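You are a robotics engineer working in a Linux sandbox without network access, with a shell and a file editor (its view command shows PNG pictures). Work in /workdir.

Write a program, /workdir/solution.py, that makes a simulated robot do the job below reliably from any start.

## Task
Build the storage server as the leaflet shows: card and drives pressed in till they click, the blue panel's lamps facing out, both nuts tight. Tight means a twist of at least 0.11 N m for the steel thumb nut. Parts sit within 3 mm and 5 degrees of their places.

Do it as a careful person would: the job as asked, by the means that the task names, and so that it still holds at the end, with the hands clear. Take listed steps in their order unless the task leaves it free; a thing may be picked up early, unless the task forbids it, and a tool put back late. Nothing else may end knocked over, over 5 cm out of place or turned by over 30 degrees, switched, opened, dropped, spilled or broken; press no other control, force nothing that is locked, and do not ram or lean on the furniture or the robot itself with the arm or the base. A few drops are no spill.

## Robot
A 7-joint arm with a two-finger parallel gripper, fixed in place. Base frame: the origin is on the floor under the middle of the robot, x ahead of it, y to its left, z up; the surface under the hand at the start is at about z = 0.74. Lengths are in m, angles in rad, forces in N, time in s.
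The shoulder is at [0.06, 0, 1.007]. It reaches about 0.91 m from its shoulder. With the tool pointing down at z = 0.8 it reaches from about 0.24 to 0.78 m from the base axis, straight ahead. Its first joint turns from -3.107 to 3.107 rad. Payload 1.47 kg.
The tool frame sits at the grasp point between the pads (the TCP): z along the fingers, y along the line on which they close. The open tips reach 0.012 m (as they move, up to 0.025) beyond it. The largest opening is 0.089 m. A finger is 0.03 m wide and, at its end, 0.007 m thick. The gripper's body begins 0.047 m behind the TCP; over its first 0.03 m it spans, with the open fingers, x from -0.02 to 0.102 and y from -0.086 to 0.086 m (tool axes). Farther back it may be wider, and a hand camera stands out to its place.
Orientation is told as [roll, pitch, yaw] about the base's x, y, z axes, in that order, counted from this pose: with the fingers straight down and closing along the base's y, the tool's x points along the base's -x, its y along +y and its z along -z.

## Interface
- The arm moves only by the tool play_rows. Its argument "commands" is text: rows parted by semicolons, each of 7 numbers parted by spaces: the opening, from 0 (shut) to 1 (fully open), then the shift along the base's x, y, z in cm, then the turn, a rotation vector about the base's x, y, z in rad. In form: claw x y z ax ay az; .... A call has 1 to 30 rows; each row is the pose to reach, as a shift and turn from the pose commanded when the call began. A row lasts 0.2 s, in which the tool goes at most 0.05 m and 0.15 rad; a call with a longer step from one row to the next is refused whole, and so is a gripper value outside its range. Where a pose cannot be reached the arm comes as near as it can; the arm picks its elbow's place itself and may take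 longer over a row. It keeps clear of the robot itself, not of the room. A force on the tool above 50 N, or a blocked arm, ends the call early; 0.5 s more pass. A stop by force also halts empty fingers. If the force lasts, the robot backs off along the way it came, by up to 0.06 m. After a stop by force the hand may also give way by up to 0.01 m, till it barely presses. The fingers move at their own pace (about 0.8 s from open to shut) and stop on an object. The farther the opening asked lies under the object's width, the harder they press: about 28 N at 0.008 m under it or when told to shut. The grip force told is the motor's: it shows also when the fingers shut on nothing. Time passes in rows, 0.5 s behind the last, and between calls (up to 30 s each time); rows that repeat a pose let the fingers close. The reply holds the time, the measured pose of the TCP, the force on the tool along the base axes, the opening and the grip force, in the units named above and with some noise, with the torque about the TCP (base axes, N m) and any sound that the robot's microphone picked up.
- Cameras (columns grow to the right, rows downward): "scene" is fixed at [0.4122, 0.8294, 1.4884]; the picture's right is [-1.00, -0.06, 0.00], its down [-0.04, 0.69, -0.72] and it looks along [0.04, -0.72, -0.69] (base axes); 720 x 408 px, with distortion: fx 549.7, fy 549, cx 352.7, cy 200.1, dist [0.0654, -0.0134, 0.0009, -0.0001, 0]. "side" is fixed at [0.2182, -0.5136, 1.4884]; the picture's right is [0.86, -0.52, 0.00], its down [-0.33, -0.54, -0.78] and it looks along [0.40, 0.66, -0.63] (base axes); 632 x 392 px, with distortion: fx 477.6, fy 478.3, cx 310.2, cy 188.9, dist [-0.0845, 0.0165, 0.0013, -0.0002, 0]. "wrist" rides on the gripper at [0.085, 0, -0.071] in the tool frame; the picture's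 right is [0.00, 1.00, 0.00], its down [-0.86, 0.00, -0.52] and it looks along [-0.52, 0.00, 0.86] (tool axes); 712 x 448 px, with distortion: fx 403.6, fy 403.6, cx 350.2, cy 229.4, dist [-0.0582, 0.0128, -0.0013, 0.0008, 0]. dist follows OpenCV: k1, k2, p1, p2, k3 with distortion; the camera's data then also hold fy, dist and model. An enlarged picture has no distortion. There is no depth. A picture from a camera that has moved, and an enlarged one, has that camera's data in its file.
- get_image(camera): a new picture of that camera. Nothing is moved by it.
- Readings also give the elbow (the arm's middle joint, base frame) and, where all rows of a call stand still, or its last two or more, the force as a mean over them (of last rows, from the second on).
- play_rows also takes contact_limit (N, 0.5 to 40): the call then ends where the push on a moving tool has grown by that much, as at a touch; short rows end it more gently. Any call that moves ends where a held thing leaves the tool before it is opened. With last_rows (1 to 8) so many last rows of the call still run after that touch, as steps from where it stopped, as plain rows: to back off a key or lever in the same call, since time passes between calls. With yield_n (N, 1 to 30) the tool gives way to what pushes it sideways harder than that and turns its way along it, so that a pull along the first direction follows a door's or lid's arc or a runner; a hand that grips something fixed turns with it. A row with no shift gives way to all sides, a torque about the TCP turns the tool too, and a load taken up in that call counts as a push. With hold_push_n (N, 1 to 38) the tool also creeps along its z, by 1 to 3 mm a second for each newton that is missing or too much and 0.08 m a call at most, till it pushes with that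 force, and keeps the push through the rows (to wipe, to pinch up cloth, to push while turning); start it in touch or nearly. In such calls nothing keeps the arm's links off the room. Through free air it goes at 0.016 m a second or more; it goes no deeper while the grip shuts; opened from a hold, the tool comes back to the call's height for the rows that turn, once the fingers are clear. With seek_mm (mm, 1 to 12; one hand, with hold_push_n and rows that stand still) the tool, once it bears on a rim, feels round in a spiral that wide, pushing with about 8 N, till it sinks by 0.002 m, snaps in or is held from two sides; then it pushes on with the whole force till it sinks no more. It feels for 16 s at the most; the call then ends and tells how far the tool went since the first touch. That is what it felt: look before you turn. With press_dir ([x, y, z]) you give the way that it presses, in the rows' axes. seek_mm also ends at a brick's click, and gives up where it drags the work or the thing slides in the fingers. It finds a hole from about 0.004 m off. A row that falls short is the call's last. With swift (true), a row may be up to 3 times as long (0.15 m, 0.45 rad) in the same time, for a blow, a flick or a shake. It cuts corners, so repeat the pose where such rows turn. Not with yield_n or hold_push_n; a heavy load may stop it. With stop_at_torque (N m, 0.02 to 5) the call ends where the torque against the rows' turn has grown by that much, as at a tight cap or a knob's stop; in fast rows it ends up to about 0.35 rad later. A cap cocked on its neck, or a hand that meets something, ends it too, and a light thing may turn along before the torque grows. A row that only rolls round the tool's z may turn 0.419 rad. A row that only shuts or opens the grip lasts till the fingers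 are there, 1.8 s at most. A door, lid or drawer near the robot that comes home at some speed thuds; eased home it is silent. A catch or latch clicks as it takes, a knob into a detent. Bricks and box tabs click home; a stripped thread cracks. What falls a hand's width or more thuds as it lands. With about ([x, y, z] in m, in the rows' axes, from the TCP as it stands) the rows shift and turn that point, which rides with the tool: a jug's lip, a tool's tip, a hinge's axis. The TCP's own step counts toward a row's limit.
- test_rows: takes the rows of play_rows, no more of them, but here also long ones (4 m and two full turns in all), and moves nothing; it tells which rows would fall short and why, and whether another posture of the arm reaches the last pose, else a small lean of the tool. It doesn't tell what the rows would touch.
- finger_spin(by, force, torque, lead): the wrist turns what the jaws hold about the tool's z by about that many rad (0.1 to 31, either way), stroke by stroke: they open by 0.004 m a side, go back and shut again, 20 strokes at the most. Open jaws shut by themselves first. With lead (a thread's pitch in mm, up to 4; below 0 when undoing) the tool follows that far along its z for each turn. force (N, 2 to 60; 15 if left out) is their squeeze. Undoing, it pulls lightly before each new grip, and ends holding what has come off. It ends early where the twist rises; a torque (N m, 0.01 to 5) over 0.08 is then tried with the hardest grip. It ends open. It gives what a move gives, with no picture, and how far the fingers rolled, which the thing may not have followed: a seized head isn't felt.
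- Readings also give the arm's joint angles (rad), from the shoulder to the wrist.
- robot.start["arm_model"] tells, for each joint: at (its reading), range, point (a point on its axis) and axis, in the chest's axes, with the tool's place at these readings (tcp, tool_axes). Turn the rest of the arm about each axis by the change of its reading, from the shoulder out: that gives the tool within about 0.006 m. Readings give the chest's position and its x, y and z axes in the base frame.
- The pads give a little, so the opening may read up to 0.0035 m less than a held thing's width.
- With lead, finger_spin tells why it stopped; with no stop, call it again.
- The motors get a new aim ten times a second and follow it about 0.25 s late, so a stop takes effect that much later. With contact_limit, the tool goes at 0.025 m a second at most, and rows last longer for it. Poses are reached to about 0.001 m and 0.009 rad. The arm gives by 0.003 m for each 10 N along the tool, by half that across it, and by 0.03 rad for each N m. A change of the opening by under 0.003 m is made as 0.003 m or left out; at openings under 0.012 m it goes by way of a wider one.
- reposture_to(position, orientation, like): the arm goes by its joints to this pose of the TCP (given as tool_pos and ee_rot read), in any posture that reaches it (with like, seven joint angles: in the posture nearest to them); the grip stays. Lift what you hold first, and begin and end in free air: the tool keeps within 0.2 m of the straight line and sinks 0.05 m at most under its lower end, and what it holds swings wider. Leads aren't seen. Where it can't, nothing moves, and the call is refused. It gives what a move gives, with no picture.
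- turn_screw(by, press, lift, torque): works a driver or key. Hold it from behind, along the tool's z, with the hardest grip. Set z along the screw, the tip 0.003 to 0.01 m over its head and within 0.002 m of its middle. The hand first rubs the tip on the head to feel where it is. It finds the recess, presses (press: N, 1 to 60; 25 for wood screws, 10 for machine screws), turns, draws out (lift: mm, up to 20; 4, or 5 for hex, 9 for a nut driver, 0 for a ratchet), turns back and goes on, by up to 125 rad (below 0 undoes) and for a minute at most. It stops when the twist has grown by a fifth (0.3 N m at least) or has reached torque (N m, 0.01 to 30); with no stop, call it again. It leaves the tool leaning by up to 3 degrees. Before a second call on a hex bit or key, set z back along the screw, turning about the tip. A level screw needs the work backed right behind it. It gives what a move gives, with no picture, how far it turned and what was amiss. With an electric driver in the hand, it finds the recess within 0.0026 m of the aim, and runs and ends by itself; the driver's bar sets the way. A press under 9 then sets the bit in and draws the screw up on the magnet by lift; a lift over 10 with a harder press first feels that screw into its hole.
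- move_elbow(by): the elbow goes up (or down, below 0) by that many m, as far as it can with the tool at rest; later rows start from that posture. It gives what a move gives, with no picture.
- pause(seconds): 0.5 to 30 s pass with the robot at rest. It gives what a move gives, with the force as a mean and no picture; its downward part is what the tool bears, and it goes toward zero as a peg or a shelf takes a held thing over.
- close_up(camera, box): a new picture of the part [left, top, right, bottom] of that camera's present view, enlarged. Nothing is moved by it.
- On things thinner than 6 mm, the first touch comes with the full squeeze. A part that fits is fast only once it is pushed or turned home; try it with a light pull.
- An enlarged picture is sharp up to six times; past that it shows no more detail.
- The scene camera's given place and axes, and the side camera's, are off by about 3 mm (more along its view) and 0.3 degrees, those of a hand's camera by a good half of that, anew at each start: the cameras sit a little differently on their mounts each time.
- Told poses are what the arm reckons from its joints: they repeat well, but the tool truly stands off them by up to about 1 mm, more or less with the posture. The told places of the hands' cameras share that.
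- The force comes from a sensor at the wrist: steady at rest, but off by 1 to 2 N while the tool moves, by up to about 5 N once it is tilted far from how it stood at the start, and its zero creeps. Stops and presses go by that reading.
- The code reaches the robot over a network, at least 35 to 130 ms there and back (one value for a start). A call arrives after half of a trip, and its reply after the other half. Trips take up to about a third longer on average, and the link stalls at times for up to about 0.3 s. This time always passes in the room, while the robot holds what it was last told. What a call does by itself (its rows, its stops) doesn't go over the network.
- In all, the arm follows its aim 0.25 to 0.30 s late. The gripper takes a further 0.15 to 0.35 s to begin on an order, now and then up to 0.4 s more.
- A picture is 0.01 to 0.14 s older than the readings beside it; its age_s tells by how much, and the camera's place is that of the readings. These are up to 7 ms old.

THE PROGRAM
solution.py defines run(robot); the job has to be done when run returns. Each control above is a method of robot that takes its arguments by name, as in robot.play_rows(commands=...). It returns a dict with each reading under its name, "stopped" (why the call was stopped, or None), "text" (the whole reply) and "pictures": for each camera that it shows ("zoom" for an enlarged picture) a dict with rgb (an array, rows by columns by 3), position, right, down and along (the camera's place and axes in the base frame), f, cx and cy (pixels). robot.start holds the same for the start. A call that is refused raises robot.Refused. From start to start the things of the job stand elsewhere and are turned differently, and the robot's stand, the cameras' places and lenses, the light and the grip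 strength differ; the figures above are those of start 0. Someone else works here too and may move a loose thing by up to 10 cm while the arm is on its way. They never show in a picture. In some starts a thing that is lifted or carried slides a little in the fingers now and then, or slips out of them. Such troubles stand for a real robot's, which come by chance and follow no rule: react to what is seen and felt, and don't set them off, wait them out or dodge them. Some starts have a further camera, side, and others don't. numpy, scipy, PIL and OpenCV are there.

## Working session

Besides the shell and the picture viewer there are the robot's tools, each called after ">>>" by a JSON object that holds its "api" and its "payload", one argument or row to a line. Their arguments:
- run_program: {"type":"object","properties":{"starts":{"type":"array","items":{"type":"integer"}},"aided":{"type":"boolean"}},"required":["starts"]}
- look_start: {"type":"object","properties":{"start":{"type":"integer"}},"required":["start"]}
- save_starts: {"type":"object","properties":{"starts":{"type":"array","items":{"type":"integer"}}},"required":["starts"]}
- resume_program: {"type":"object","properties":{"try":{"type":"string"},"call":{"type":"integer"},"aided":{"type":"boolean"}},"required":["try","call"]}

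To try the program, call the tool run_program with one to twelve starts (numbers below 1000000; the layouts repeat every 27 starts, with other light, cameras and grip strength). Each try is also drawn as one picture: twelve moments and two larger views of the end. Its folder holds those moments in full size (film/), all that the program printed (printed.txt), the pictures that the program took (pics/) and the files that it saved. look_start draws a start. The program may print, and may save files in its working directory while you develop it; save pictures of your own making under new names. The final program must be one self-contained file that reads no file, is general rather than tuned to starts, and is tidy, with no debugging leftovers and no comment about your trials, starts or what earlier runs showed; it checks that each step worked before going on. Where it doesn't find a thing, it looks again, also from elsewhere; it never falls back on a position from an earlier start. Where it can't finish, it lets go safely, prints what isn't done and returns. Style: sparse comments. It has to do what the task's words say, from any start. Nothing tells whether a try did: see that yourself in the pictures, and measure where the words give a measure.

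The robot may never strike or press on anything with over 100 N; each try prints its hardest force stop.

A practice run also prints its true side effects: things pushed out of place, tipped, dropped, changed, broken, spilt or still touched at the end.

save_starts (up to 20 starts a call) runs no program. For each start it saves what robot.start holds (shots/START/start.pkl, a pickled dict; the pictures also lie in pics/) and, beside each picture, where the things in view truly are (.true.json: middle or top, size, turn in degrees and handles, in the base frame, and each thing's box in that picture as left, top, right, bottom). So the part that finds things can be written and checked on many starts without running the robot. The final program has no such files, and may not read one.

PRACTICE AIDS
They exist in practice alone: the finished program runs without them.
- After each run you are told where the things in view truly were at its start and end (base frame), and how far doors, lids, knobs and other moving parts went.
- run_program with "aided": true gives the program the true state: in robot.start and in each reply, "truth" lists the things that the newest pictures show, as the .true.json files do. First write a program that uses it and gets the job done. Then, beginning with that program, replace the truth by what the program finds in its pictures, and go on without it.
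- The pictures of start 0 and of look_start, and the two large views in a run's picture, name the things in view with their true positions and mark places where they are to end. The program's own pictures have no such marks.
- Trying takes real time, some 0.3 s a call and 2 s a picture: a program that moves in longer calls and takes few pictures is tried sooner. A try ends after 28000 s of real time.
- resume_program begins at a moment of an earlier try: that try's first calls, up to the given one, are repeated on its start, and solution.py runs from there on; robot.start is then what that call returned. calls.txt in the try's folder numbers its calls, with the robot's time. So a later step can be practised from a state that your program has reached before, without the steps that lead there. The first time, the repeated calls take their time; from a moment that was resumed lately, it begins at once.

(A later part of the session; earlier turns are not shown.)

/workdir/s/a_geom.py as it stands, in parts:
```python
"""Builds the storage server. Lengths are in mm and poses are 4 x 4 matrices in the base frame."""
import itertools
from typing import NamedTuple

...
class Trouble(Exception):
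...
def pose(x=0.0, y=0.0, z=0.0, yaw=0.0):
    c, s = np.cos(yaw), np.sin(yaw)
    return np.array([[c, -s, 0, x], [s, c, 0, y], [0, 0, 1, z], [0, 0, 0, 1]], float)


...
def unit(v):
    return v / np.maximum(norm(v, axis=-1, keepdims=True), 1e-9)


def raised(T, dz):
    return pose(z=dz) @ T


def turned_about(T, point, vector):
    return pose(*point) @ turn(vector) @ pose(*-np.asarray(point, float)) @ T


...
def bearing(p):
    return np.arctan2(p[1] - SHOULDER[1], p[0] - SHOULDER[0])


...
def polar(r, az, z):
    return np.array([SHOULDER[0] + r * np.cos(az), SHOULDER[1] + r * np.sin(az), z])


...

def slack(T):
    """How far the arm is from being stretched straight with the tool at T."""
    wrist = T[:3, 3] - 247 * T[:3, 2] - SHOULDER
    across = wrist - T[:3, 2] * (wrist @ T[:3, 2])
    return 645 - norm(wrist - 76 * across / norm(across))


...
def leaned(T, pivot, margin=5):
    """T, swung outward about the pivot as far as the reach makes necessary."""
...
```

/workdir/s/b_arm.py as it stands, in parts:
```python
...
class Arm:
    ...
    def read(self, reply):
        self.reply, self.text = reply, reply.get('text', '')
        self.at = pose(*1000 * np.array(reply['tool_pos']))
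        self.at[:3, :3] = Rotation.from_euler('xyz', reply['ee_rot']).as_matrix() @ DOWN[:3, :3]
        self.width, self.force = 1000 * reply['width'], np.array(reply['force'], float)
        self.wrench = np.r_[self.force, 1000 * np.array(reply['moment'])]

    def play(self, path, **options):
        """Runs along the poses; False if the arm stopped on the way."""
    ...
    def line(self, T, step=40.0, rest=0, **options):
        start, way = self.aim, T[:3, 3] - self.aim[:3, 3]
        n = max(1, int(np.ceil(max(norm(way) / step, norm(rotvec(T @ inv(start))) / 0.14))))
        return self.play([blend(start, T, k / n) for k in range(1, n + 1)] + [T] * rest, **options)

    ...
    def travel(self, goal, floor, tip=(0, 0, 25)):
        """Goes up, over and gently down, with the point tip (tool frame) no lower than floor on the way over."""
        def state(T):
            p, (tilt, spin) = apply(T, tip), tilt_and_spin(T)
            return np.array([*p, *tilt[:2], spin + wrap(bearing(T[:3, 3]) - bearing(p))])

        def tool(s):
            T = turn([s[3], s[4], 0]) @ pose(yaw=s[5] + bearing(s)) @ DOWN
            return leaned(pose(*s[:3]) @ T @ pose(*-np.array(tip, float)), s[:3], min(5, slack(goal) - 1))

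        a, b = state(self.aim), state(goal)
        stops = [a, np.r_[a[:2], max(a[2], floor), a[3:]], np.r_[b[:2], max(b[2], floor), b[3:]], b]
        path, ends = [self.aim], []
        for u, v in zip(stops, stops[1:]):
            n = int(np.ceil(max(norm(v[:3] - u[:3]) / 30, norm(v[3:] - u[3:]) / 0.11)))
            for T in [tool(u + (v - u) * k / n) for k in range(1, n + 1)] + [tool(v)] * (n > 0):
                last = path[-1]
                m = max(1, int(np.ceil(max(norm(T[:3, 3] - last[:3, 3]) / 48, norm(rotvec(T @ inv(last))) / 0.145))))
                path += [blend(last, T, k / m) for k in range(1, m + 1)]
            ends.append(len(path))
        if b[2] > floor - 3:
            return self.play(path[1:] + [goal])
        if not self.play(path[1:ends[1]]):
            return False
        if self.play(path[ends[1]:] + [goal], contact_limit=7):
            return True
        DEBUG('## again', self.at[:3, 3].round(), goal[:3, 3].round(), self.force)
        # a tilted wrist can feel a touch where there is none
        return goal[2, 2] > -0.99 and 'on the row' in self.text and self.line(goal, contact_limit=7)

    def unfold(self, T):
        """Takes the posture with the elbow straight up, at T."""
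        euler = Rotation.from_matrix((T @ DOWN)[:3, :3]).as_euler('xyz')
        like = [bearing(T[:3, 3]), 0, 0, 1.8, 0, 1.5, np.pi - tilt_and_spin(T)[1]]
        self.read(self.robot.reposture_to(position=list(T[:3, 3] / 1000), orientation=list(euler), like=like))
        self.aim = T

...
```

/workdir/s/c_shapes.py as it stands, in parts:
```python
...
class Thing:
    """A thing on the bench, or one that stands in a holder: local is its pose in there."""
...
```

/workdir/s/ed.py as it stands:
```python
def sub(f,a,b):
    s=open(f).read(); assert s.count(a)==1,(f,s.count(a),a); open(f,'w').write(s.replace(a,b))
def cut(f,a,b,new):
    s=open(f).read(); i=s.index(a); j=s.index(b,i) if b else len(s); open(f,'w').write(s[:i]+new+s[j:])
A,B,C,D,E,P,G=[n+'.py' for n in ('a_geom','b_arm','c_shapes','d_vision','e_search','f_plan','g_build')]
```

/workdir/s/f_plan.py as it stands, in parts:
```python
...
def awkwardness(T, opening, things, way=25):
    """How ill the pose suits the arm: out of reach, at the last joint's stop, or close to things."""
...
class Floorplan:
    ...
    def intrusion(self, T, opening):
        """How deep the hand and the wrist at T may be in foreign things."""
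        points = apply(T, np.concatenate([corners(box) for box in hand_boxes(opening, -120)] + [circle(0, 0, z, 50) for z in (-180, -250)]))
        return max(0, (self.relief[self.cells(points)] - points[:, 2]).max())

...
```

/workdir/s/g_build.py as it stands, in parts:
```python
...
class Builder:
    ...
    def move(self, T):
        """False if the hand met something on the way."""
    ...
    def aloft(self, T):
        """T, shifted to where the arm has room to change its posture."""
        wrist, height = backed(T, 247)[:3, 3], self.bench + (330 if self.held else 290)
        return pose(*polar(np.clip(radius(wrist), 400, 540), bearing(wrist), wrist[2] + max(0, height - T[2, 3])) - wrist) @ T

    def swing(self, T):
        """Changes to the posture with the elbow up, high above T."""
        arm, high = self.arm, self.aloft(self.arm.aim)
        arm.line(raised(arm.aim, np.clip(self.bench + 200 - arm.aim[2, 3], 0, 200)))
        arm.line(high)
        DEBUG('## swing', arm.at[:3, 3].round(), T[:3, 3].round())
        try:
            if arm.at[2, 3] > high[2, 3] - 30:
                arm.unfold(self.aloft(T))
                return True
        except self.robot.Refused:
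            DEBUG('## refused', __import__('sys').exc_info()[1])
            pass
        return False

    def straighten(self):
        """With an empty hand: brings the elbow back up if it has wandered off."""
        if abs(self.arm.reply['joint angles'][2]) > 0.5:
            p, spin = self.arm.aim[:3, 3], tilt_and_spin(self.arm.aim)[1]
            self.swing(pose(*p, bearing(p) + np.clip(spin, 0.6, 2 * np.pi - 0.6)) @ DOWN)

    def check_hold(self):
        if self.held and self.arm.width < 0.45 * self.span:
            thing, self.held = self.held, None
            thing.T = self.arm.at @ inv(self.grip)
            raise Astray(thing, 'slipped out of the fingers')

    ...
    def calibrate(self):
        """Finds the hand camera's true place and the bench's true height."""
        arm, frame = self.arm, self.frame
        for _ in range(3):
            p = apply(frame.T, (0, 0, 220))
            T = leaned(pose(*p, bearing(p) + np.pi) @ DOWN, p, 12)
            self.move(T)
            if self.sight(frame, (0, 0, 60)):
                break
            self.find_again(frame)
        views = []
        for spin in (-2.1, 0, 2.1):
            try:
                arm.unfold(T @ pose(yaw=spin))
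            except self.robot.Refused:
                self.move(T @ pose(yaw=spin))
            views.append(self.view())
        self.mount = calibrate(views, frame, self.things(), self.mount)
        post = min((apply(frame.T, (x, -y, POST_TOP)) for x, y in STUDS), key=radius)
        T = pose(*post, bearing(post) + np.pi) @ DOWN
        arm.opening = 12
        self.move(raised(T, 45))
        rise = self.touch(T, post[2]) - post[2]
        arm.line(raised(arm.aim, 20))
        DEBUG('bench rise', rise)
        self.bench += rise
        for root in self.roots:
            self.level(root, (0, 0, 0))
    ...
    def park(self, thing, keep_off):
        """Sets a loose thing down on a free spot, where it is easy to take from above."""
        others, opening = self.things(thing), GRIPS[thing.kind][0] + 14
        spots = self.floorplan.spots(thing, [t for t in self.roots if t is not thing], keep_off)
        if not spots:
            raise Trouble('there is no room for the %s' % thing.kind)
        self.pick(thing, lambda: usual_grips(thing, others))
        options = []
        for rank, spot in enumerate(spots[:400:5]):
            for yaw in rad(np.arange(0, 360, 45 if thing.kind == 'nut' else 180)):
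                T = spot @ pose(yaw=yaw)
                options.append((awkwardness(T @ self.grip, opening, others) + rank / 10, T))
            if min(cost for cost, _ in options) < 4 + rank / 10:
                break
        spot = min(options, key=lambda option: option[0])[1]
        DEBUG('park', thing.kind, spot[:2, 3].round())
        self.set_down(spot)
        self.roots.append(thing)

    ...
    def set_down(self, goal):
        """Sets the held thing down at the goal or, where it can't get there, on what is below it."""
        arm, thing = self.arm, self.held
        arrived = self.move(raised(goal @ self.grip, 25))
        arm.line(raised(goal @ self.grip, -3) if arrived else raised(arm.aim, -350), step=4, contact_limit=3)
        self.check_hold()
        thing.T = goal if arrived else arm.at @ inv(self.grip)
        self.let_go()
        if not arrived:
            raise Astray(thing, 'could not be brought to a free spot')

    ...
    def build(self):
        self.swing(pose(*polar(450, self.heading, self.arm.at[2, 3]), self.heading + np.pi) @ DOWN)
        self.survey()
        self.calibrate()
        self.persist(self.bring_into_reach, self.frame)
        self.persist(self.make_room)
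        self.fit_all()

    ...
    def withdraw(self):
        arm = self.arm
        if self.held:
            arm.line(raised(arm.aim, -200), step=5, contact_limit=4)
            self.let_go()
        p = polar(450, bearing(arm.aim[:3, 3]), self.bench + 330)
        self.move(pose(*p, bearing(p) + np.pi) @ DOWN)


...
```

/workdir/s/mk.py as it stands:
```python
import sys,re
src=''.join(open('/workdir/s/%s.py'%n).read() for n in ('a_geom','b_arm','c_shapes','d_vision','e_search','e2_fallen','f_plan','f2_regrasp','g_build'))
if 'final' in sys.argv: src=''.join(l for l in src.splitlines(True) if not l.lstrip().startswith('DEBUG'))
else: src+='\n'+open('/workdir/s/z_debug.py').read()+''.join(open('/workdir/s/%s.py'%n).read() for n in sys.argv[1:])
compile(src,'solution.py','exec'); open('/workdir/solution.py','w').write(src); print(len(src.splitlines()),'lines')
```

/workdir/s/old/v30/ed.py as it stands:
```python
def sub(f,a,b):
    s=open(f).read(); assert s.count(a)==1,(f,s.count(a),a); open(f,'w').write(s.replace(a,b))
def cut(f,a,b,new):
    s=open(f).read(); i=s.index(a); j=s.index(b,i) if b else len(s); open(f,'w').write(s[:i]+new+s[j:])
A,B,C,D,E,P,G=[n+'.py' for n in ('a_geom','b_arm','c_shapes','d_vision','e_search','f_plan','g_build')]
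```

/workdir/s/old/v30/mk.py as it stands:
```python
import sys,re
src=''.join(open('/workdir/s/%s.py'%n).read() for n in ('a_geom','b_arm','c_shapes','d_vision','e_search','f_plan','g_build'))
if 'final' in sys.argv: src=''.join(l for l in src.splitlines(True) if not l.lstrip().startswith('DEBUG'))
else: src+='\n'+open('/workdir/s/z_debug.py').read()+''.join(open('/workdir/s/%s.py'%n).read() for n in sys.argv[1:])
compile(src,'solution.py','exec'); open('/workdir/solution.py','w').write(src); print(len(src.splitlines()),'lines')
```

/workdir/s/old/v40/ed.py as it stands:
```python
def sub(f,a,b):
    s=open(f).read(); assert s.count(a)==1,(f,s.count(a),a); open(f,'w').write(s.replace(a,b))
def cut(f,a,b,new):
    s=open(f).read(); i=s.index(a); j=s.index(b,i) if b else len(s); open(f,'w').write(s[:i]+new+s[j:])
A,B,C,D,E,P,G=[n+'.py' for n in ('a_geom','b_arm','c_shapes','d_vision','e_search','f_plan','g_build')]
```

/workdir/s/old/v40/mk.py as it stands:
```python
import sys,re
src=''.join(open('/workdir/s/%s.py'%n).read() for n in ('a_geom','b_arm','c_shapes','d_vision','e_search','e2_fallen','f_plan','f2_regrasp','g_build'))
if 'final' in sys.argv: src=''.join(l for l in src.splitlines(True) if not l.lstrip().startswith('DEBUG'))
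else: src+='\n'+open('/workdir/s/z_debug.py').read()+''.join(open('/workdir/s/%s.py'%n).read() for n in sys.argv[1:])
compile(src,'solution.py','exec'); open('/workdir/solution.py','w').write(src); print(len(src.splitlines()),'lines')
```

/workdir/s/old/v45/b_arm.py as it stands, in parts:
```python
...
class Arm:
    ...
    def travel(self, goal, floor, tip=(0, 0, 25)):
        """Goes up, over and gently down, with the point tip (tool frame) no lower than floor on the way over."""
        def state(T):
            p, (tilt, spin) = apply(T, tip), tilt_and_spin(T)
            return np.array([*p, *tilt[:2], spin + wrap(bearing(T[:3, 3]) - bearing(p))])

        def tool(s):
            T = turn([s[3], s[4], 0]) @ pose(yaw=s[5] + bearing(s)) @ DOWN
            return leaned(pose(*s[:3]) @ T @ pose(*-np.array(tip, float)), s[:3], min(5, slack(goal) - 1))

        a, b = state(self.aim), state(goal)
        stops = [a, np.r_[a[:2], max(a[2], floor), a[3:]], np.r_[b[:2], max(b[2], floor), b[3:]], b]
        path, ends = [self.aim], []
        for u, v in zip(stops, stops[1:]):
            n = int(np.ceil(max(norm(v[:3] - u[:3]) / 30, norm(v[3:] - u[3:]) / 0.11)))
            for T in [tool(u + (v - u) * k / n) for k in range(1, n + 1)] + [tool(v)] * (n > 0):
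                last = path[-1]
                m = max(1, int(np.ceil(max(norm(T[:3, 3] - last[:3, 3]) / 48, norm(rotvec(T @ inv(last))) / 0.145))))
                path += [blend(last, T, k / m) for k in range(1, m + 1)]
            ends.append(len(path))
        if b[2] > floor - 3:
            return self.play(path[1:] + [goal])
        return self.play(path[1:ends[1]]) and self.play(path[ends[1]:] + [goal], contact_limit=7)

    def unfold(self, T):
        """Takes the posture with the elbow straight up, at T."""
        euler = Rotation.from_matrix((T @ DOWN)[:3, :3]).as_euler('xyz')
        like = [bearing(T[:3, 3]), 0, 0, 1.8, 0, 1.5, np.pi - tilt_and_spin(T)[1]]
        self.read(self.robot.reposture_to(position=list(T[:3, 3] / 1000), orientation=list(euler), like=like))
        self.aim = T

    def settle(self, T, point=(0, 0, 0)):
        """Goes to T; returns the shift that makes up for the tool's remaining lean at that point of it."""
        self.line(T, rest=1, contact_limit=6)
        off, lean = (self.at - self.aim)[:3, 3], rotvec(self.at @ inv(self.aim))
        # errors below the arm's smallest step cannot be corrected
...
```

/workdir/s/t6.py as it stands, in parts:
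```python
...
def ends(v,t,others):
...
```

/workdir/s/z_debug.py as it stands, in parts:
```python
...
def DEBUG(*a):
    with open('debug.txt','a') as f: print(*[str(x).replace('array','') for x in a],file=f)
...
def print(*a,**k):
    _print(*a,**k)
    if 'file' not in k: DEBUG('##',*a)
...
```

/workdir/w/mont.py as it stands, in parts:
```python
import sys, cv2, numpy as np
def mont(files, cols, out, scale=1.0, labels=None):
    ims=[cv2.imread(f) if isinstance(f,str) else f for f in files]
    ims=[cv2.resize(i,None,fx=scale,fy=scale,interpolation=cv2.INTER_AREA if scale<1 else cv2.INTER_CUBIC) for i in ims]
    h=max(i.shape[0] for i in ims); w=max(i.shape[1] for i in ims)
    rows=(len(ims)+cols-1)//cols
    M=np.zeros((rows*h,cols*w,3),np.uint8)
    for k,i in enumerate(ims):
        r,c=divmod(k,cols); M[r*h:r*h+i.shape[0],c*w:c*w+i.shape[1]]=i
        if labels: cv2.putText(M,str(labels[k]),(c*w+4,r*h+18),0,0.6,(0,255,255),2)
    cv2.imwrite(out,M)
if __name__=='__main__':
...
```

```bash
cd /workdir; ls runs/048_start230 runs/049_start230; python3 w/mont.py w/m.png 3 0.9 runs/048_start230/my_*.png runs/049_start230/my_*.png
```

```text
runs/048_start230:
calls.txt
film
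film.png
my_scene.png
my_side.png
my_wrist.png
pics
printed.txt
solution.py

runs/049_start230:
calls.txt
film
film.png
my_scene.png
my_side.png
my_wrist.png
pics
printed.txt
solution.py
```

View /workdir/w/m.png

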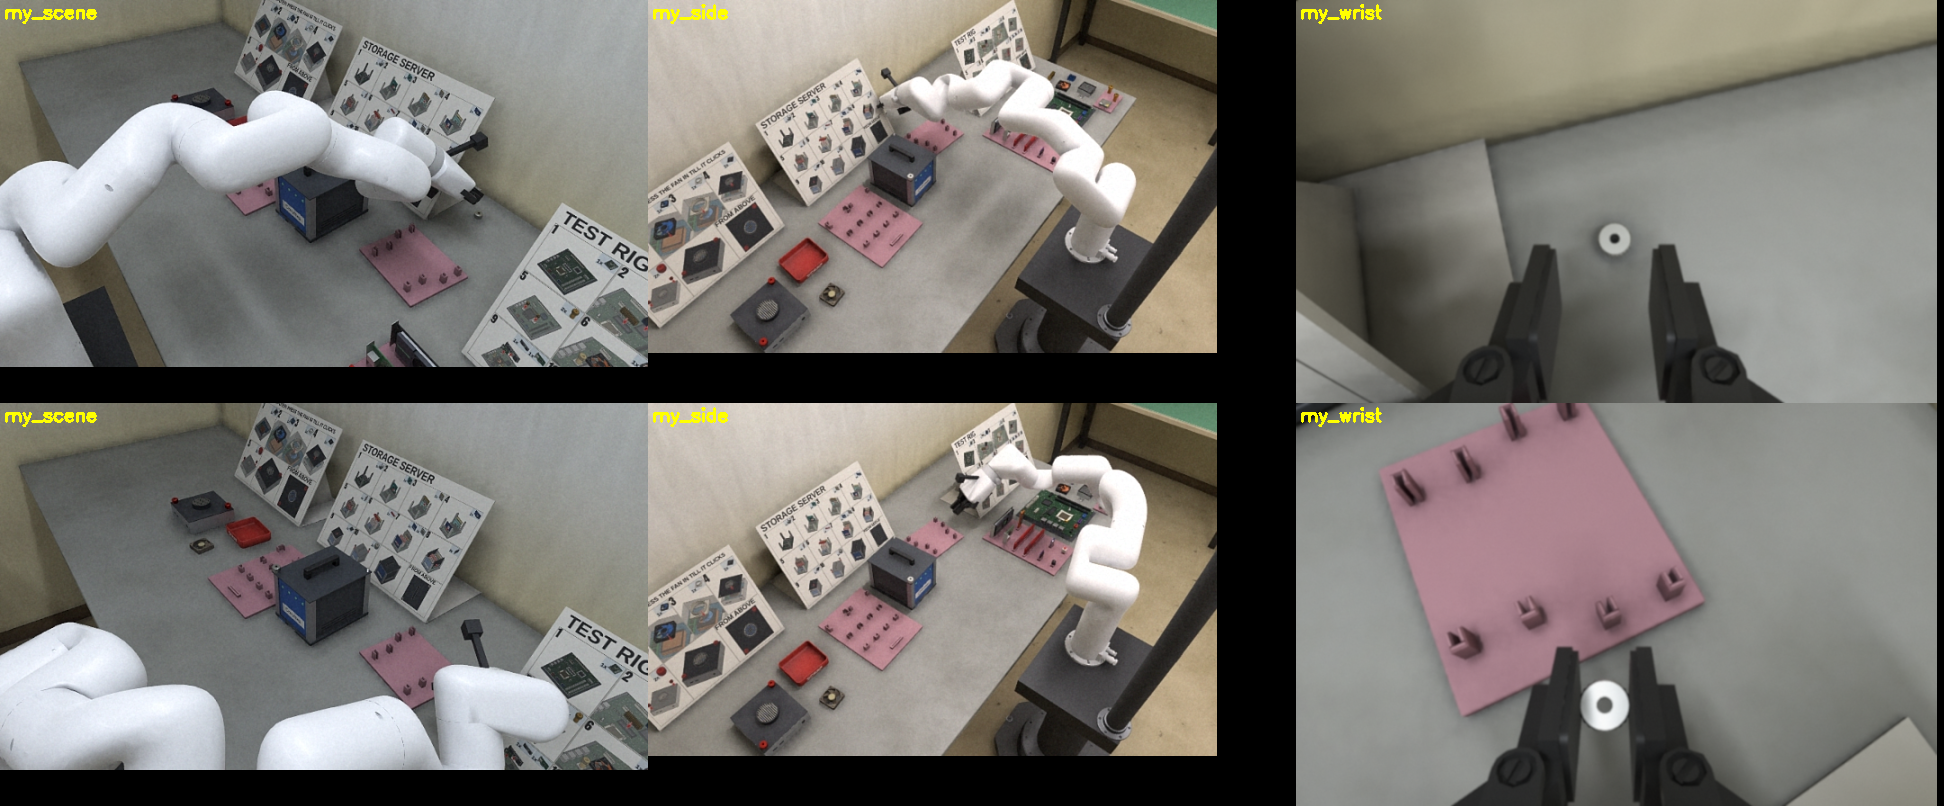

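```bash
cd /workdir/s; python3 - <<'E'
exec(open('ed.py').read())
cut(B,"""        if not self.play(path[1:ends[1]]):
""","""    def unfold(""","""        return self.play(path[1:ends[1]]) and self.play(path[ends[1]:] + [goal], contact_limit=7)

    def descend(self, T):
        \"\"\"Goes gently down to T, or till it bears on something; a touch counts only if the push lasts at rest.\"\"\"
        zero = self.force
        for _ in range(15):
            if self.line(T, step=4, contact_limit=3) or 'on the row' not in self.text or self.at[2, 3] < T[2, 3] + 6:
                return
            self.line(raised(self.aim, -2), rest=2)
            if norm(self.force - zero) > 2:
                return

""")
cut(G,"""        arm, thing = self.arm, self.held
        arrived = self.move(raised(goal @ self.grip, 25))""","""        thing.T = goal if arrived""","""        arm, thing, T = self.arm, self.held, goal @ self.grip
        above = self.move(raised(T, 25)) or norm((arm.at - T)[:2, 3]) < 3
        arm.descend(raised(T, -3) if above else raised(arm.aim, -350))
        self.check_hold()
        arrived = above and arm.at[2, 3] < T[2, 3] + 8
""")
sub(G,"""options.append((awkwardness(T @ self.grip, opening, others) + rank / 10, T))""",
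"""cost = awkwardness(T @ self.grip, opening, others) + self.floorplan.intrusion(T @ self.grip, opening)
                options.append((cost + rank / 10, T))""")
E
python3 mk.py x_resume
```

```text
2149 lines
```

>>> {"api": "resume_program", "payload": {
  "try": "045_start230",
  "call": 564
}}

```text
start 230: the program ran to its end; ended at 1722 s after 61 calls; force stops 0; side effects: none; picture: runs/050_start230/film.png
truly, at the start (base frame, m): server frame middle [0.664, 0.158, 0.807], turned -86.0 degrees; server fan middle [0.73, 0.405, 0.788], turned -88.0 degrees; dust screen middle [0.734, 0.311, 0.796], turned -88.0 degrees; drive comb middle [0.38, 0.239, 0.748], turned -81.0 degrees; front panel middle [0.64, -0.076, 0.803], turned -94.0 degrees; vented panel middle [0.677, -0.079, 0.803], turned -94.0 degrees; side panel middle [0.713, -0.082, 0.803], turned -94.0 degrees; side panel middle [0.75, -0.084, 0.803], turned -94.0 degrees; server lid middle [0.512, -0.088, 0.754], turned 179.0 degrees; hard drive middle [0.629, 0.42, 0.798], turned -88.0 degrees; hard drive middle [0.631, 0.376, 0.798], turned -88.0 degrees; hard drive middle [0.633, 0.332, 0.798], turned -88.0 degrees; hard drive middle [0.635, 0.288, 0.798], turned -88.0 degrees; controller card middle [0.538, 0.35, 0.777], turned -88.0 degrees; steel thumb nut middle [0.559, 0.057, 0.747], turned -85.0 degrees; steel thumb nut middle [0.916, -0.06, 0.747], turned 158.0 degrees
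truly, at the end (base frame, m): server frame middle [0.633, 0.155, 0.807], turned -86.0 degrees; front panel middle [0.555, 0.15, 0.807], turned -86.0 degrees; side panel middle [0.637, 0.095, 0.807], turned -176.0 degrees; side panel middle [0.63, 0.214, 0.807], turned -176.0 degrees; server lid middle [0.632, 0.155, 0.878], turned -86.0 degrees; steel thumb nut middle [0.551, 0.209, 0.874], turned 5.0 degrees; steel thumb nut middle [0.715, 0.1, 0.874], turned -81.0 degrees; panel holder middle [0.694, -0.08, 0.754], turned -94.0 degrees; network card middle [0.477, -0.238, 0.778], turned -90.0 degrees; drive holder middle [0.603, 0.341, 0.752], turned -88.0 degrees; graphics card middle [0.53, -0.273, 0.783], turned -90.0 degrees
resumed 1445.9 1445.9
the server is built
END 15 1722.5
```

```bash
cd /workdir; cut -c1-330 runs/050_start230/debug.txt | head -30; grep -n -B6 -A8 "move stopped" runs/045_start235/debug.txt | cut -c1-260
```

```text
## resumed 1445.9 1445.9
== nut 1445.9
## move stopped [873. -45. 828.] [874. -44. 797.] [ 0.72 -0.19 -0.67] [-3.3 -0.4 -0.5] stopped in row 5: the force on the tool changed by as much as was asked; the commanded pose now lies on the row's line, as far along as the tool got [0.113, 1.038, -0.272, 1.278, -0.291, 0.031, 0.618]
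  sight nut 0.5 [ 2.3 -4.7  0. ] [-0. -0. -0.]
  sight nut 0.45 [-0.   0.4  0. ] [ 0. -0.  0.]
 grip nut 17.6 27.9 [ 1.  -0.4 -0.8] [-2.  3.  1.] [ 0.3  0.2 -0.5] slack 11 [ 0.58 -0.52]
park nut [ 682. -193.]
## move stopped [ 677. -201.  817.] [ 677. -201.  795.] [ 0.37  0.65 -0.67] [ 0.4  0.6 -0.9] stopped in row 5: the force on the tool changed by as much as was asked; the commanded pose now lies on the row's line, as far along as the tool got [-1.262, 1.206, 1.073, 1.461, -0.164, 0.902, -1.559]
## swing [ 591. -154. 1029.] [ 671. -211.  781.]
  sight nut 0.41 [-0.9 -0.4  0. ] [-0.  0.  0.]
 grip nut 16.9 28.1 [-0.5 -0.2  0.4] [-2.  4.  2.] [-0.3  1.  -0.8] slack 71 [-0.26  1.14]
  sight frame 0.26 [ 0.4 -0.1 -0.1] [4. 0. 1.]
  settled [0. 0.] [-0.1  0.3  0.2] [ 2. -1. -1.] [0.06 0.02] 41
  lowered nut 131.7 release 127.0
  spin 2.5 ['chest axes: [[1.0, 0.0, 0.0], [0.0, 1.0, 0.0], [0.0, 0.0, 1.0]]', 'fingers rolled: 18.675', 'strokes: 7']
  spin 6.0 ['chest axes: [[1.0, 0.0, 0.0], [0.0, 1.0, 0.0], [0.0, 0.0, 1.0]]', 'fingers rolled: 18.85', 'strokes: 7']
  spin 5.7 ['fingers rolled: 0.716', 'strokes: 2', 'stopped: the twist at the wrist rose to the torque asked for']
  proud 0.3
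## the server is built
## END 15 1722.5
110-  recheck drive rack [0. 0.]
111-roomiest 115.0
112-plan 28 70.0 tool [-0.45  0.24 -0.86] (([  0. ,   0. ,   1. , 738.9]), [[0.75, 0.43, -0.5], [294.12, 502.33, 788.02]])
113- grip drive 70.1 24.8 [ 0.2 -0.3 -0.8] [ 0.  2. -2.] [ 0.8 -1.1  0.7] slack 128 [-0.13  0.96]
114- lift True [-0.5 -0.2 -1.6]
115-   !! 594.3 ['heard: thud', 'stopped in row 2: the held thing left the tool; the commanded pose is now the measured one'] [294. 502. 923.] w 37.199999999999996
116:## move stopped [294. 502. 923.] [294. 502. 814.]
117-## the drive slipped out of the fingers
118-fallen drive [313. 513. 739.] [(0.61, ([318., 514., 743.])), (0.61, ([318., 514., 743.])), (0.61, ([318., 514., 743.]))]
119-confirm 0.41 [-0.04  1.    0.01] [363.4 535.2 745.4]
120-  recheck drive rack [0. 0.]
121-  recheck nut [0. 0.]
122-roomiest 115.0
123-plan 69 70.0 tool [ 0.03 -0.03 -1.  ] (([  0. ,   1. ,   0. , 743.7]), [[-0.0, 0.0, -1.0], [311.11, 516.6, 758.57]])
124- grip drive 70.3 25.7 [ 0.5 -0.5 -0.3] [ 4. -1.  3.] [-0.5 -0.2  1. ] slack 102 [-0.29  0.48]
--
153-roomiest 115.0
154-plan 55 9.5 tool [-0.45  0.74 -0.5 ] (([  1. ,   0. ,   0. , 773.9]), [[-0.5, 0.0, -0.87], [323.32, 516.0, 804.63]])
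155- grip drive 9.6 25.6 [-0.6 -0.3 -0.2] [-1.  3.  4.] [ 0.9 -1.6  0.3] slack 222 [-1.94 -1.34]
156- lift True [-0.1 -0.5 -1.4]
157-   !! 911.4 ['out of reach, approached as far as the arm can: row 21 (row 21: joint 1 at its end (1 is at the shoulder); short by 0.001 m and 0.052 rad)'] [ 323.  500. 1001.] w 9.2
158-## swing [ 294.  467. 1069.] [323. 516. 830.]
159:## move stopped [ 294.  467. 1069.] [323. 516. 830.]
160-## the drive could not be brought to a free spot
161-## swing [ 308.  455. 1029.] [313. 459. 838.]
162-fallen drive [290. 484. 739.] [(0.67, ([349., 488., 741.])), (0.67, ([349., 488., 741.])), (0.67, ([349., 488., 741.]))]
163-confirm 0.42 [ 0.04  1.   -0.  ] [304.1 463.9 744.7]
164-  recheck drive rack [0. 0.]
165-  recheck nut [0. 0.]
166-roomiest 115.0
167-plan 26 70.0 tool [ 0.7   0.33 -0.64] (([  0. ,   0. ,   1. , 738.9]), [[-0.64, -0.0, -0.77], [336.65, 514.37, 794.13]])
```

```bash
cd /workdir/s; python3 - <<'E'
exec(open('ed.py').read())
cut(G,"""        try:
            if arm.at[2, 3] > high[2, 3] - 30:""","""    def straighten""","""        for goal in (T, facing_in(T[:3, 3])) if arm.at[2, 3] > high[2, 3] - 30 else ():
            try:
                arm.unfold(self.aloft(goal))
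                return True
            except self.robot.Refused:
                DEBUG('## refused', __import__('sys').exc_info()[1])
                continue
        return False

""")
sub(A,"""def slack(T):""","""def facing_in(p):
    \"\"\"The tool at p, pointing down, with the last joint in the middle of its range.\"\"\"
    return pose(*p, bearing(p) + np.pi) @ DOWN


def slack(T):""")
sub(G,"T = leaned(pose(*p, bearing(p) + np.pi) @ DOWN, p, 12)","T = leaned(facing_in(p), p, 12)")
sub(G,"T = pose(*post, bearing(post) + np.pi) @ DOWN","T = facing_in(post)")
sub(G,"self.swing(pose(*polar(450, self.heading, self.arm.at[2, 3]), self.heading + np.pi) @ DOWN)","self.swing(facing_in(polar(450, self.heading, self.arm.at[2, 3])))")
sub(G,"""        p = polar(450, bearing(arm.aim[:3, 3]), self.bench + 330)
        self.move(pose(*p, bearing(p) + np.pi) @ DOWN)""","""        self.move(facing_in(polar(450, bearing(arm.aim[:3, 3]), self.bench + 330)))""")
E
grep -n " 91[0-9]\.\| 90[0-9]\." /workdir/runs/045_start235/calls.txt
cat > x_test.py <<'E'

def build(b):
    b.bench=739.
    b.arm.opening=0
    b.held=Thing('drive',pose()); b.held.fallen=True; b.grip=pose(0,0,90)@DOWN; b.span=9.5; b.held.T=b.arm.at@inv(b.grip)
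    print(b.arm.reply['joint angles'],b.arm.at.round(2))
    T=b.arm.at.copy(); T[:3,3]=(323,516,830)
    T=turned_about(T,T[:3,3],np.cross(T[:3,2],unit(np.array([-.5,0,-.87]))))
    print(b.swing(T),b.arm.reply['joint angles'])
    print(b.move(T),b.arm.reply['joint angles'],b.arm.at.round(2),T.round(2))
    b.held=None
    raise Trouble('x')
Builder.build=build
Builder.withdraw=lambda b:0
_init=Builder.__init__
def init(b,robot):
    robot.start.setdefault('pictures',{}).setdefault('scene',dict(position=[.4,.8,1.5],along=[0,-.7,-.7])); _init(b,robot)
Builder.__init__=init
E
python3 mk.py x_test
```

```text
411:411 901.5 s play_rows
412:412 902.5 s play_rows
413:413 904.2 s play_rows
414:414 906.6 s play_rows
415:415 911.4 s play_rows
416:416 912.2 s play_rows
417:417 913.4 s play_rows
418:418 914.2 s play_rows
2148 lines
```

>>> {"api": "resume_program", "payload": {
  "try": "045_start235",
  "call": 415
}}

```text
start 235: the program ran to its end; ended at 917 s after 10 calls; force stops 0; side effects: server drive0 is still touched; picture: runs/051_start235/film.png
truly, at the start (base frame, m): server frame middle [0.602, 0.19, 0.807], turned -100.0 degrees; server fan middle [0.682, 0.479, 0.788], turned -87.0 degrees; dust screen middle [0.687, 0.385, 0.796], turned -87.0 degrees; drive comb middle [0.388, 0.2, 0.748], turned -140.0 degrees; front panel middle [0.654, -0.024, 0.803], turned -88.0 degrees; vented panel middle [0.691, -0.023, 0.803], turned -88.0 degrees; side panel middle [0.728, -0.021, 0.803], turned -88.0 degrees; side panel middle [0.765, -0.02, 0.803], turned -88.0 degrees; server lid middle [0.43, -0.043, 0.754], turned 89.0 degrees; hard drive middle [0.581, 0.492, 0.798], turned -87.0 degrees; hard drive middle [0.583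, 0.448, 0.798], turned -87.0 degrees; hard drive middle [0.586, 0.404, 0.798], turned -87.0 degrees; hard drive middle [0.588, 0.36, 0.798], turned -87.0 degrees; controller card middle [0.491, 0.421, 0.777], turned -87.0 degrees; steel thumb nut middle [0.434, 0.378, 0.747], turned 28.0 degrees; steel thumb nut middle [0.555, 0.002, 0.747], turned -159.0 degrees
truly, at the end (base frame, m): server frame middle [0.602, 0.19, 0.807], turned -100.0 degrees; server fan middle [0.648, 0.182, 0.792], turned -100.0 degrees; dust screen middle [0.667, 0.178, 0.8], turned -101.0 degrees; drive comb middle [0.388, 0.2, 0.748], turned -140.0 degrees; front panel middle [0.654, -0.024, 0.803], turned -88.0 degrees; vented panel middle [0.691, -0.023, 0.803], turned -88.0 degrees; side panel middle [0.728, -0.021, 0.803], turned -88.0 degrees; side panel middle [0.765, -0.02, 0.803], turned -88.0 degrees; server lid middle [0.43, -0.043, 0.754], turned 89.0 degrees; hard drive middle [0.282, 0.475, 1.048], turned -56.0 degrees; hard drive middle [0.594, 0.18, 0.806], turned -100.0 degrees; hard drive middle [0.599, 0.203, 0.806], turned -100.0 degrees; hard drive middle [0.603, 0.227, 0.806], turned -100.0 degrees; controller card middle [0.541, 0.202, 0.784], turned -100.0 degrees; steel thumb nut middle [0.364, 0.382, 0.747], turned 28.0 degrees; steel thumb nut middle [0.555, 0.002, 0.747], turned -159.0 degrees
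[3.061, -1.035, -1.602, 1.527, -0.464, 1.377, 0.728] [[   0.73    0.47   -0.5   322.4 ]
 [   0.64   -0.72    0.26  499.4 ]
 [  -0.24   -0.51   -0.83 1000.9 ]
 [   0.      0.      0.      1.  ]]
False [2.934, -0.935, -1.457, 1.588, -0.374, 1.442, 0.78]
False [2.96, -0.853, -1.506, 1.552, -0.298, 1.504, 0.744] [[   0.71    0.5    -0.5   285.  ]
 [   0.65   -0.73    0.2   460.3 ]
 [  -0.27   -0.47   -0.84 1075.2 ]
 [   0.      0.      0.      1.  ]] [[  0.65   0.57  -0.5  323.  ]
 [  0.66  -0.75   0.   516.  ]
 [ -0.37  -0.33  -0.87 830.  ]
 [  0.     0.     0.     1.  ]]
stopped: x - not done: fan, screen, card, drive, drive, drive, drive, comb, front panel, vented panel, side panel, side panel, lid, nut, nut
END 0 917.1
```

```bash
cd /workdir; cut -c1-400 runs/051_start235/debug.txt | head -30
```

```text
## [3.061, -1.035, -1.602, 1.527, -0.464, 1.377, 0.728] [[   0.73    0.47   -0.5   322.4 ]
 [   0.64   -0.72    0.26  499.4 ]
 [  -0.24   -0.51   -0.83 1000.9 ]
 [   0.      0.      0.      1.  ]]
## swing [ 294.  468. 1069.] [323. 516. 830.]
## refused it found no way there; nothing moved
## refused it found no way there; nothing moved
## False [2.934, -0.935, -1.457, 1.588, -0.374, 1.442, 0.78]
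   !! 914.5 ['out of reach, approached as far as the arm can: row 1 (row 1: joint 1 at its end (1 is at the shoulder); short by 0.006 m and 0.017 rad)'] [ 302.  480. 1053.] w 9.2
## swing [ 285.  461. 1069.] [323. 516. 830.]
## refused it found no way there; nothing moved
## refused it found no way there; nothing moved
## move stopped [ 285.  461. 1069.] [323. 516. 830.] [-0.5   0.   -0.87] [ 0.5 -1.6 -1.4] None [2.957, -0.86, -1.511, 1.566, -0.305, 1.492, 0.742]
## False [2.96, -0.853, -1.506, 1.552, -0.298, 1.504, 0.744] [[   0.71    0.5    -0.5   285.  ]
 [   0.65   -0.73    0.2   460.3 ]
 [  -0.27   -0.47   -0.84 1075.2 ]
 [   0.      0.      0.      1.  ]] [[  0.65   0.57  -0.5  323.  ]
 [  0.66  -0.75   0.   516.  ]
 [ -0.37  -0.33  -0.87 830.  ]
 [  0.     0.     0.     1.  ]]
## stopped: x - not done: fan, screen, card, drive, drive, drive, drive, comb, front panel, vented panel, side panel, side panel, lid, nut, nut
## END 0 917.1
```

```bash
cd /workdir/s; python3 - <<'E'
exec(open('ed.py').read())
sub('x_test.py',"""    print(b.swing(T),b.arm.reply['joint angles'])
""","""    print(b.swing(T),b.arm.reply['joint angles'])
    b.arm.read(b.robot.move_elbow(by=0.3)); print(b.arm.reply['joint angles'],b.arm.at[:3,3],b.arm.text.split('\\n')[-2:])
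    print(b.swing(T),b.arm.reply['joint angles'])
""")
E
python3 mk.py x_test
```

```text
2150 lines
```

>>> {"api": "resume_program", "payload": {
  "try": "045_start235",
  "call": 415
}}

```text
start 235: the program ran to its end; ended at 920 s after 15 calls; force stops 0; side effects: server drive0 is still touched; picture: runs/052_start235/film.png
truly, at the start (base frame, m): server frame middle [0.602, 0.19, 0.807], turned -100.0 degrees; server fan middle [0.682, 0.479, 0.788], turned -87.0 degrees; dust screen middle [0.687, 0.385, 0.796], turned -87.0 degrees; drive comb middle [0.388, 0.2, 0.748], turned -140.0 degrees; front panel middle [0.654, -0.024, 0.803], turned -88.0 degrees; vented panel middle [0.691, -0.023, 0.803], turned -88.0 degrees; side panel middle [0.728, -0.021, 0.803], turned -88.0 degrees; side panel middle [0.765, -0.02, 0.803], turned -88.0 degrees; server lid middle [0.43, -0.043, 0.754], turned 89.0 degrees; hard drive middle [0.581, 0.492, 0.798], turned -87.0 degrees; hard drive middle [0.583, 0.448, 0.798], turned -87.0 degrees; hard drive middle [0.586, 0.404, 0.798], turned -87.0 degrees; hard drive middle [0.588, 0.36, 0.798], turned -87.0 degrees; controller card middle [0.491, 0.421, 0.777], turned -87.0 degrees; steel thumb nut middle [0.434, 0.378, 0.747], turned 28.0 degrees; steel thumb nut middle [0.555, 0.002, 0.747], turned -159.0 degrees
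truly, at the end (base frame, m): server frame middle [0.602, 0.19, 0.807], turned -100.0 degrees; server fan middle [0.648, 0.182, 0.792], turned -100.0 degrees; dust screen middle [0.667, 0.178, 0.8], turned -101.0 degrees; front panel middle [0.654, -0.024, 0.803], turned -88.0 degrees; vented panel middle [0.691, -0.023, 0.803], turned -88.0 degrees; side panel middle [0.728, -0.021, 0.803], turned -88.0 degrees; side panel middle [0.765, -0.02, 0.803], turned -88.0 degrees; server lid middle [0.43, -0.043, 0.754], turned 89.0 degrees; hard drive middle [0.282, 0.475, 1.048], turned -56.0 degrees; hard drive middle [0.594, 0.18, 0.806], turned -100.0 degrees; hard drive middle [0.599, 0.203, 0.806], turned -100.0 degrees; hard drive middle [0.603, 0.227, 0.806], turned -100.0 degrees; controller card middle [0.541, 0.202, 0.784], turned -100.0 degrees; steel thumb nut middle [0.364, 0.382, 0.747], turned 28.0 degrees; steel thumb nut middle [0.555, 0.002, 0.747], turned -159.0 degrees; drive holder middle [0.56, 0.41, 0.752], turned -88.0 degrees
[3.061, -1.035, -1.602, 1.527, -0.464, 1.377, 0.728] [[   0.73    0.47   -0.5   322.4 ]
 [   0.64   -0.72    0.26  499.4 ]
 [  -0.24   -0.51   -0.83 1000.9 ]
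 [   0.      0.      0.      1.  ]]
False [2.934, -0.935, -1.459, 1.587, -0.374, 1.443, 0.78]
[2.991, -0.487, -1.857, 1.6, 0.133, 1.389, 0.424] [ 295.   467.7 1068.3] ['chest position: [-0.0001, -0.0, 1.0071]', 'chest axes: [[1.0, 0.0, 0.0], [0.0, 1.0, 0.0], [0.0, 0.0, 1.0]]']
False [2.991, -0.489, -1.855, 1.597, 0.131, 1.391, 0.426]
False [2.964, -0.853, -1.508, 1.545, -0.298, 1.511, 0.747] [[   0.71    0.49   -0.5   285.2 ]
 [   0.65   -0.74    0.19  460.2 ]
 [  -0.27   -0.46   -0.84 1075.8 ]
 [   0.      0.      0.      1.  ]] [[  0.65   0.57  -0.5  323.  ]
 [  0.66  -0.75   0.   516.  ]
 [ -0.37  -0.33  -0.87 830.  ]
 [  0.     0.     0.     1.  ]]
stopped: x - not done: fan, screen, card, drive, drive, drive, drive, comb, front panel, vented panel, side panel, side panel, lid, nut, nut
END 0 920.2
```

```bash
cd /workdir; cut -c1-400 runs/052_start235/debug.txt | head -30
```

```text
## [3.061, -1.035, -1.602, 1.527, -0.464, 1.377, 0.728] [[   0.73    0.47   -0.5   322.4 ]
 [   0.64   -0.72    0.26  499.4 ]
 [  -0.24   -0.51   -0.83 1000.9 ]
 [   0.      0.      0.      1.  ]]
## swing [ 295.  468. 1069.] [323. 516. 830.]
## refused it found no way there; nothing moved
## refused it found no way there; nothing moved
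## False [2.934, -0.935, -1.459, 1.587, -0.374, 1.443, 0.78]
## [2.991, -0.487, -1.857, 1.6, 0.133, 1.389, 0.424] [ 295.   467.7 1068.3] ['chest position: [-0.0001, -0.0, 1.0071]', 'chest axes: [[1.0, 0.0, 0.0], [0.0, 1.0, 0.0], [0.0, 0.0, 1.0]]']
## swing [ 295.  468. 1069.] [323. 516. 830.]
## refused it found no way there; nothing moved
## refused it found no way there; nothing moved
## False [2.991, -0.489, -1.855, 1.597, 0.131, 1.391, 0.426]
   !! 917.5 ['out of reach, approached as far as the arm can: row 1 (row 1: joint 1 at its end (1 is at the shoulder); short by 0.006 m and 0.017 rad)'] [ 304.  480. 1053.] w 9.2
## swing [ 286.  460. 1069.] [323. 516. 830.]
## refused it found no way there; nothing moved
## refused it found no way there; nothing moved
## move stopped [ 286.  460. 1069.] [323. 516. 830.] [-0.5   0.   -0.87] [ 1.1 -1.4 -1.4] None [2.957, -0.859, -1.51, 1.566, -0.305, 1.496, 0.744]
## False [2.964, -0.853, -1.508, 1.545, -0.298, 1.511, 0.747] [[   0.71    0.49   -0.5   285.2 ]
 [   0.65   -0.74    0.19  460.2 ]
 [  -0.27   -0.46   -0.84 1075.8 ]
 [   0.      0.      0.      1.  ]] [[  0.65   0.57  -0.5  323.  ]
 [  0.66  -0.75   0.   516.  ]
 [ -0.37  -0.33  -0.87 830.  ]
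 [  0.     0.     0.     1.  ]]
## stopped: x - not done: fan, screen, card, drive, drive, drive, drive, comb, front panel, vented panel, side panel, side panel, lid, nut, nut
## END 0 920.2
```

```bash
cd /workdir/s; sed -n 100,200p /workdir/runs/045_start235/debug.txt | grep "grip\|swing" | cut -c1-200; python3 - <<'E'
exec(open('ed.py').read())
cut('x_test.py',"""    b.arm.read(b.robot.move_elbow""","""    print(b.move(T)""","""    def tryit(name,Q):
        try:
            b.arm.unfold(Q); print(name,'ok',b.arm.reply['joint angles']); return True
        except b.robot.Refused as e: print(name,'no',Q[:3,3].round())
    Q=b.aloft(facing_in(T[:3,3])); az=bearing(T[:3,3])
    for name,R in [('up',raised(Q,100)),('near',facing_in(polar(330,az,1080))),('nearup',facing_in(polar(330,az,1180))),('right',facing_in(polar(420,az-.6,1080))),('left',facing_in(polar(420,az+.6,1080)))]:
        if tryit(name,R): break
    else:
        b.arm.line(facing_in(polar(400,az+.3,1100))); print(b.arm.reply['joint angles'])
        tryit('after',facing_in(polar(400,az+.3,1100)))
""")
E
python3 mk.py x_test
```

```text
 grip drive 70.1 25.1 [-0.3  0.5 -0.6] [ 1. -4. -1.] [-0.1 -1.   2.1] slack 93 [0.16 1.22]
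 grip drive 70.1 24.8 [ 0.2 -0.3 -0.8] [ 0.  2. -2.] [ 0.8 -1.1  0.7] slack 128 [-0.13  0.96]
 grip drive 70.3 25.7 [ 0.5 -0.5 -0.3] [ 4. -1.  3.] [-0.5 -0.2  1. ] slack 102 [-0.29  0.48]
 grip drive 70.1 25.7 [-0.3  0.1 -0.4] [-0.  2.  1.] [ 0.8 -1.1  0.3] slack 133 [-0.55  0.87]
## swing [ 283.  480. 1028.] [312. 518. 987.]
 grip drive 70.1 24.8 [-0.2 -0.2 -0.4] [-2.  1. -2.] [ 1.2 -0.9  1.5] slack 109 [-0.16  0.85]
 grip drive 70.1 25.5 [ 0.4 -0.8 -0.3] [ 3.  4. -1.] [ 1.  -0.6  1. ] slack 101 [-0.21  0.85]
 grip drive 9.6 25.6 [-0.6 -0.3 -0.2] [-1.  3.  4.] [ 0.9 -1.6  0.3] slack 222 [-1.94 -1.34]
## swing [ 294.  467. 1069.] [323. 516. 830.]
## swing [ 308.  455. 1029.] [313. 459. 838.]
 grip drive 70.1 24.9 [-0.1 -0.3 -0.4] [-1. -1. -1.] [0.2 0.3 1.3] slack 308 [0.56 2.45]
 grip drive 9.2 25.8 [-0.4  0.1  0.3] [-2. -1. -0.] [ 1.2 -1.1  0.8] slack 312 [-0.12 -2.74]
 grip drive 9.6 25.8 [-0.3 -0.2 -0.3] [-2. -2.  3.] [0.  0.  0.7] slack 127 [ 0.11 -0.94]
 grip drive 9.6 26.0 [-0.2  0.1  0.6] [-1. -2. -1.] [ 0.4 -1.   0.4] slack 138 [-0.37  0.46]
2158 lines
```

>>> {"api": "resume_program", "payload": {
  "try": "045_start235",
  "call": 415
}}

```text
start 235: the program ran to its end; ended at 921 s after 8 calls; force stops 0; side effects: none; picture: runs/053_start235/film.png
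truly, at the start (base frame, m): server frame middle [0.602, 0.19, 0.807], turned -100.0 degrees; server fan middle [0.682, 0.479, 0.788], turned -87.0 degrees; dust screen middle [0.687, 0.385, 0.796], turned -87.0 degrees; drive comb middle [0.388, 0.2, 0.748], turned -140.0 degrees; front panel middle [0.654, -0.024, 0.803], turned -88.0 degrees; vented panel middle [0.691, -0.023, 0.803], turned -88.0 degrees; side panel middle [0.728, -0.021, 0.803], turned -88.0 degrees; side panel middle [0.765, -0.02, 0.803], turned -88.0 degrees; server lid middle [0.43, -0.043, 0.754], turned 89.0 degrees; hard drive middle [0.581, 0.492, 0.798], turned -87.0 degrees; hard drive middle [0.583, 0.448, 0.798], turned -87.0 degrees; hard drive middle [0.586, 0.404, 0.798], turned -87.0 degrees; hard drive middle [0.588, 0.36, 0.798], turned -87.0 degrees; controller card middle [0.491, 0.421, 0.777], turned -87.0 degrees; steel thumb nut middle [0.434, 0.378, 0.747], turned 28.0 degrees; steel thumb nut middle [0.555, 0.002, 0.747], turned -159.0 degrees
truly, at the end (base frame, m): server frame middle [0.602, 0.19, 0.807], turned -100.0 degrees; server fan middle [0.648, 0.182, 0.792], turned -100.0 degrees; dust screen middle [0.667, 0.178, 0.8], turned -101.0 degrees; drive comb middle [0.388, 0.2, 0.748], turned -140.0 degrees; front panel middle [0.654, -0.024, 0.803], turned -88.0 degrees; vented panel middle [0.691, -0.023, 0.803], turned -88.0 degrees; side panel middle [0.728, -0.021, 0.803], turned -88.0 degrees; side panel middle [0.765, -0.02, 0.803], turned -88.0 degrees; server lid middle [0.43, -0.043, 0.754], turned 89.0 degrees; hard drive middle [0.3, 0.48, 0.751], turned -65.0 degrees; hard drive middle [0.594, 0.18, 0.806], turned -100.0 degrees; hard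 drive middle [0.599, 0.203, 0.806], turned -100.0 degrees; hard drive middle [0.603, 0.227, 0.806], turned -100.0 degrees; controller card middle [0.541, 0.202, 0.784], turned -100.0 degrees; steel thumb nut middle [0.364, 0.382, 0.747], turned 28.0 degrees; steel thumb nut middle [0.555, 0.002, 0.747], turned -159.0 degrees
[3.061, -1.035, -1.602, 1.527, -0.464, 1.377, 0.728] [[   0.73    0.47   -0.5   322.4 ]
 [   0.64   -0.72    0.26  499.4 ]
 [  -0.24   -0.51   -0.83 1000.9 ]
 [   0.      0.      0.      1.  ]]
False [2.934, -0.935, -1.457, 1.588, -0.374, 1.442, 0.78]
up no [ 305.  481. 1169.]
near ok [1.068, -0.499, 0.023, 2.187, 0.012, 1.459, -0.01]
stopped: the drive slipped out of the fingers - not done: fan, screen, card, drive, drive, drive, drive, comb, front panel, vented panel, side panel, side panel, lid, nut, nut
END 0 920.5
```

```bash
cd /workdir/s; python3 - <<'E'
exec(open('ed.py').read())
cut(G,"""        for goal in (T, facing_in(T[:3, 3]))""","""    def straighten""","""        if arm.at[2, 3] < high[2, 3] - 30:
            return False
        for goal in (self.aloft(T), facing_in(polar(330, bearing(T[:3, 3]), self.bench + 340))):
            with contextlib.suppress(self.robot.Refused):
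                arm.unfold(goal)
                return True
            DEBUG('## refused')
        return False

""")
sub(A,"import itertools\n","import contextlib\nimport itertools\n")
E
python3 mk.py; sed -n '/def swing/,/def straighten/p' g_build.py; cp -r /workdir/s/[a-g]*.py /tmp/ 2>/dev/null; mkdir -p old/v54; cp [a-g]*_*.py old/v54/
```

```text
2131 lines
    def swing(self, T):
        """Changes to the posture with the elbow up, high above T."""
        arm, high = self.arm, self.aloft(self.arm.aim)
        arm.line(raised(arm.aim, np.clip(self.bench + 200 - arm.aim[2, 3], 0, 200)))
        arm.line(high)
        DEBUG('## swing', arm.at[:3, 3].round(), T[:3, 3].round())
        if arm.at[2, 3] < high[2, 3] - 30:
            return False
        for goal in (self.aloft(T), facing_in(polar(330, bearing(T[:3, 3]), self.bench + 340))):
            with contextlib.suppress(self.robot.Refused):
                arm.unfold(goal)
                return True
            DEBUG('## refused')
        return False

    def straighten(self):
```

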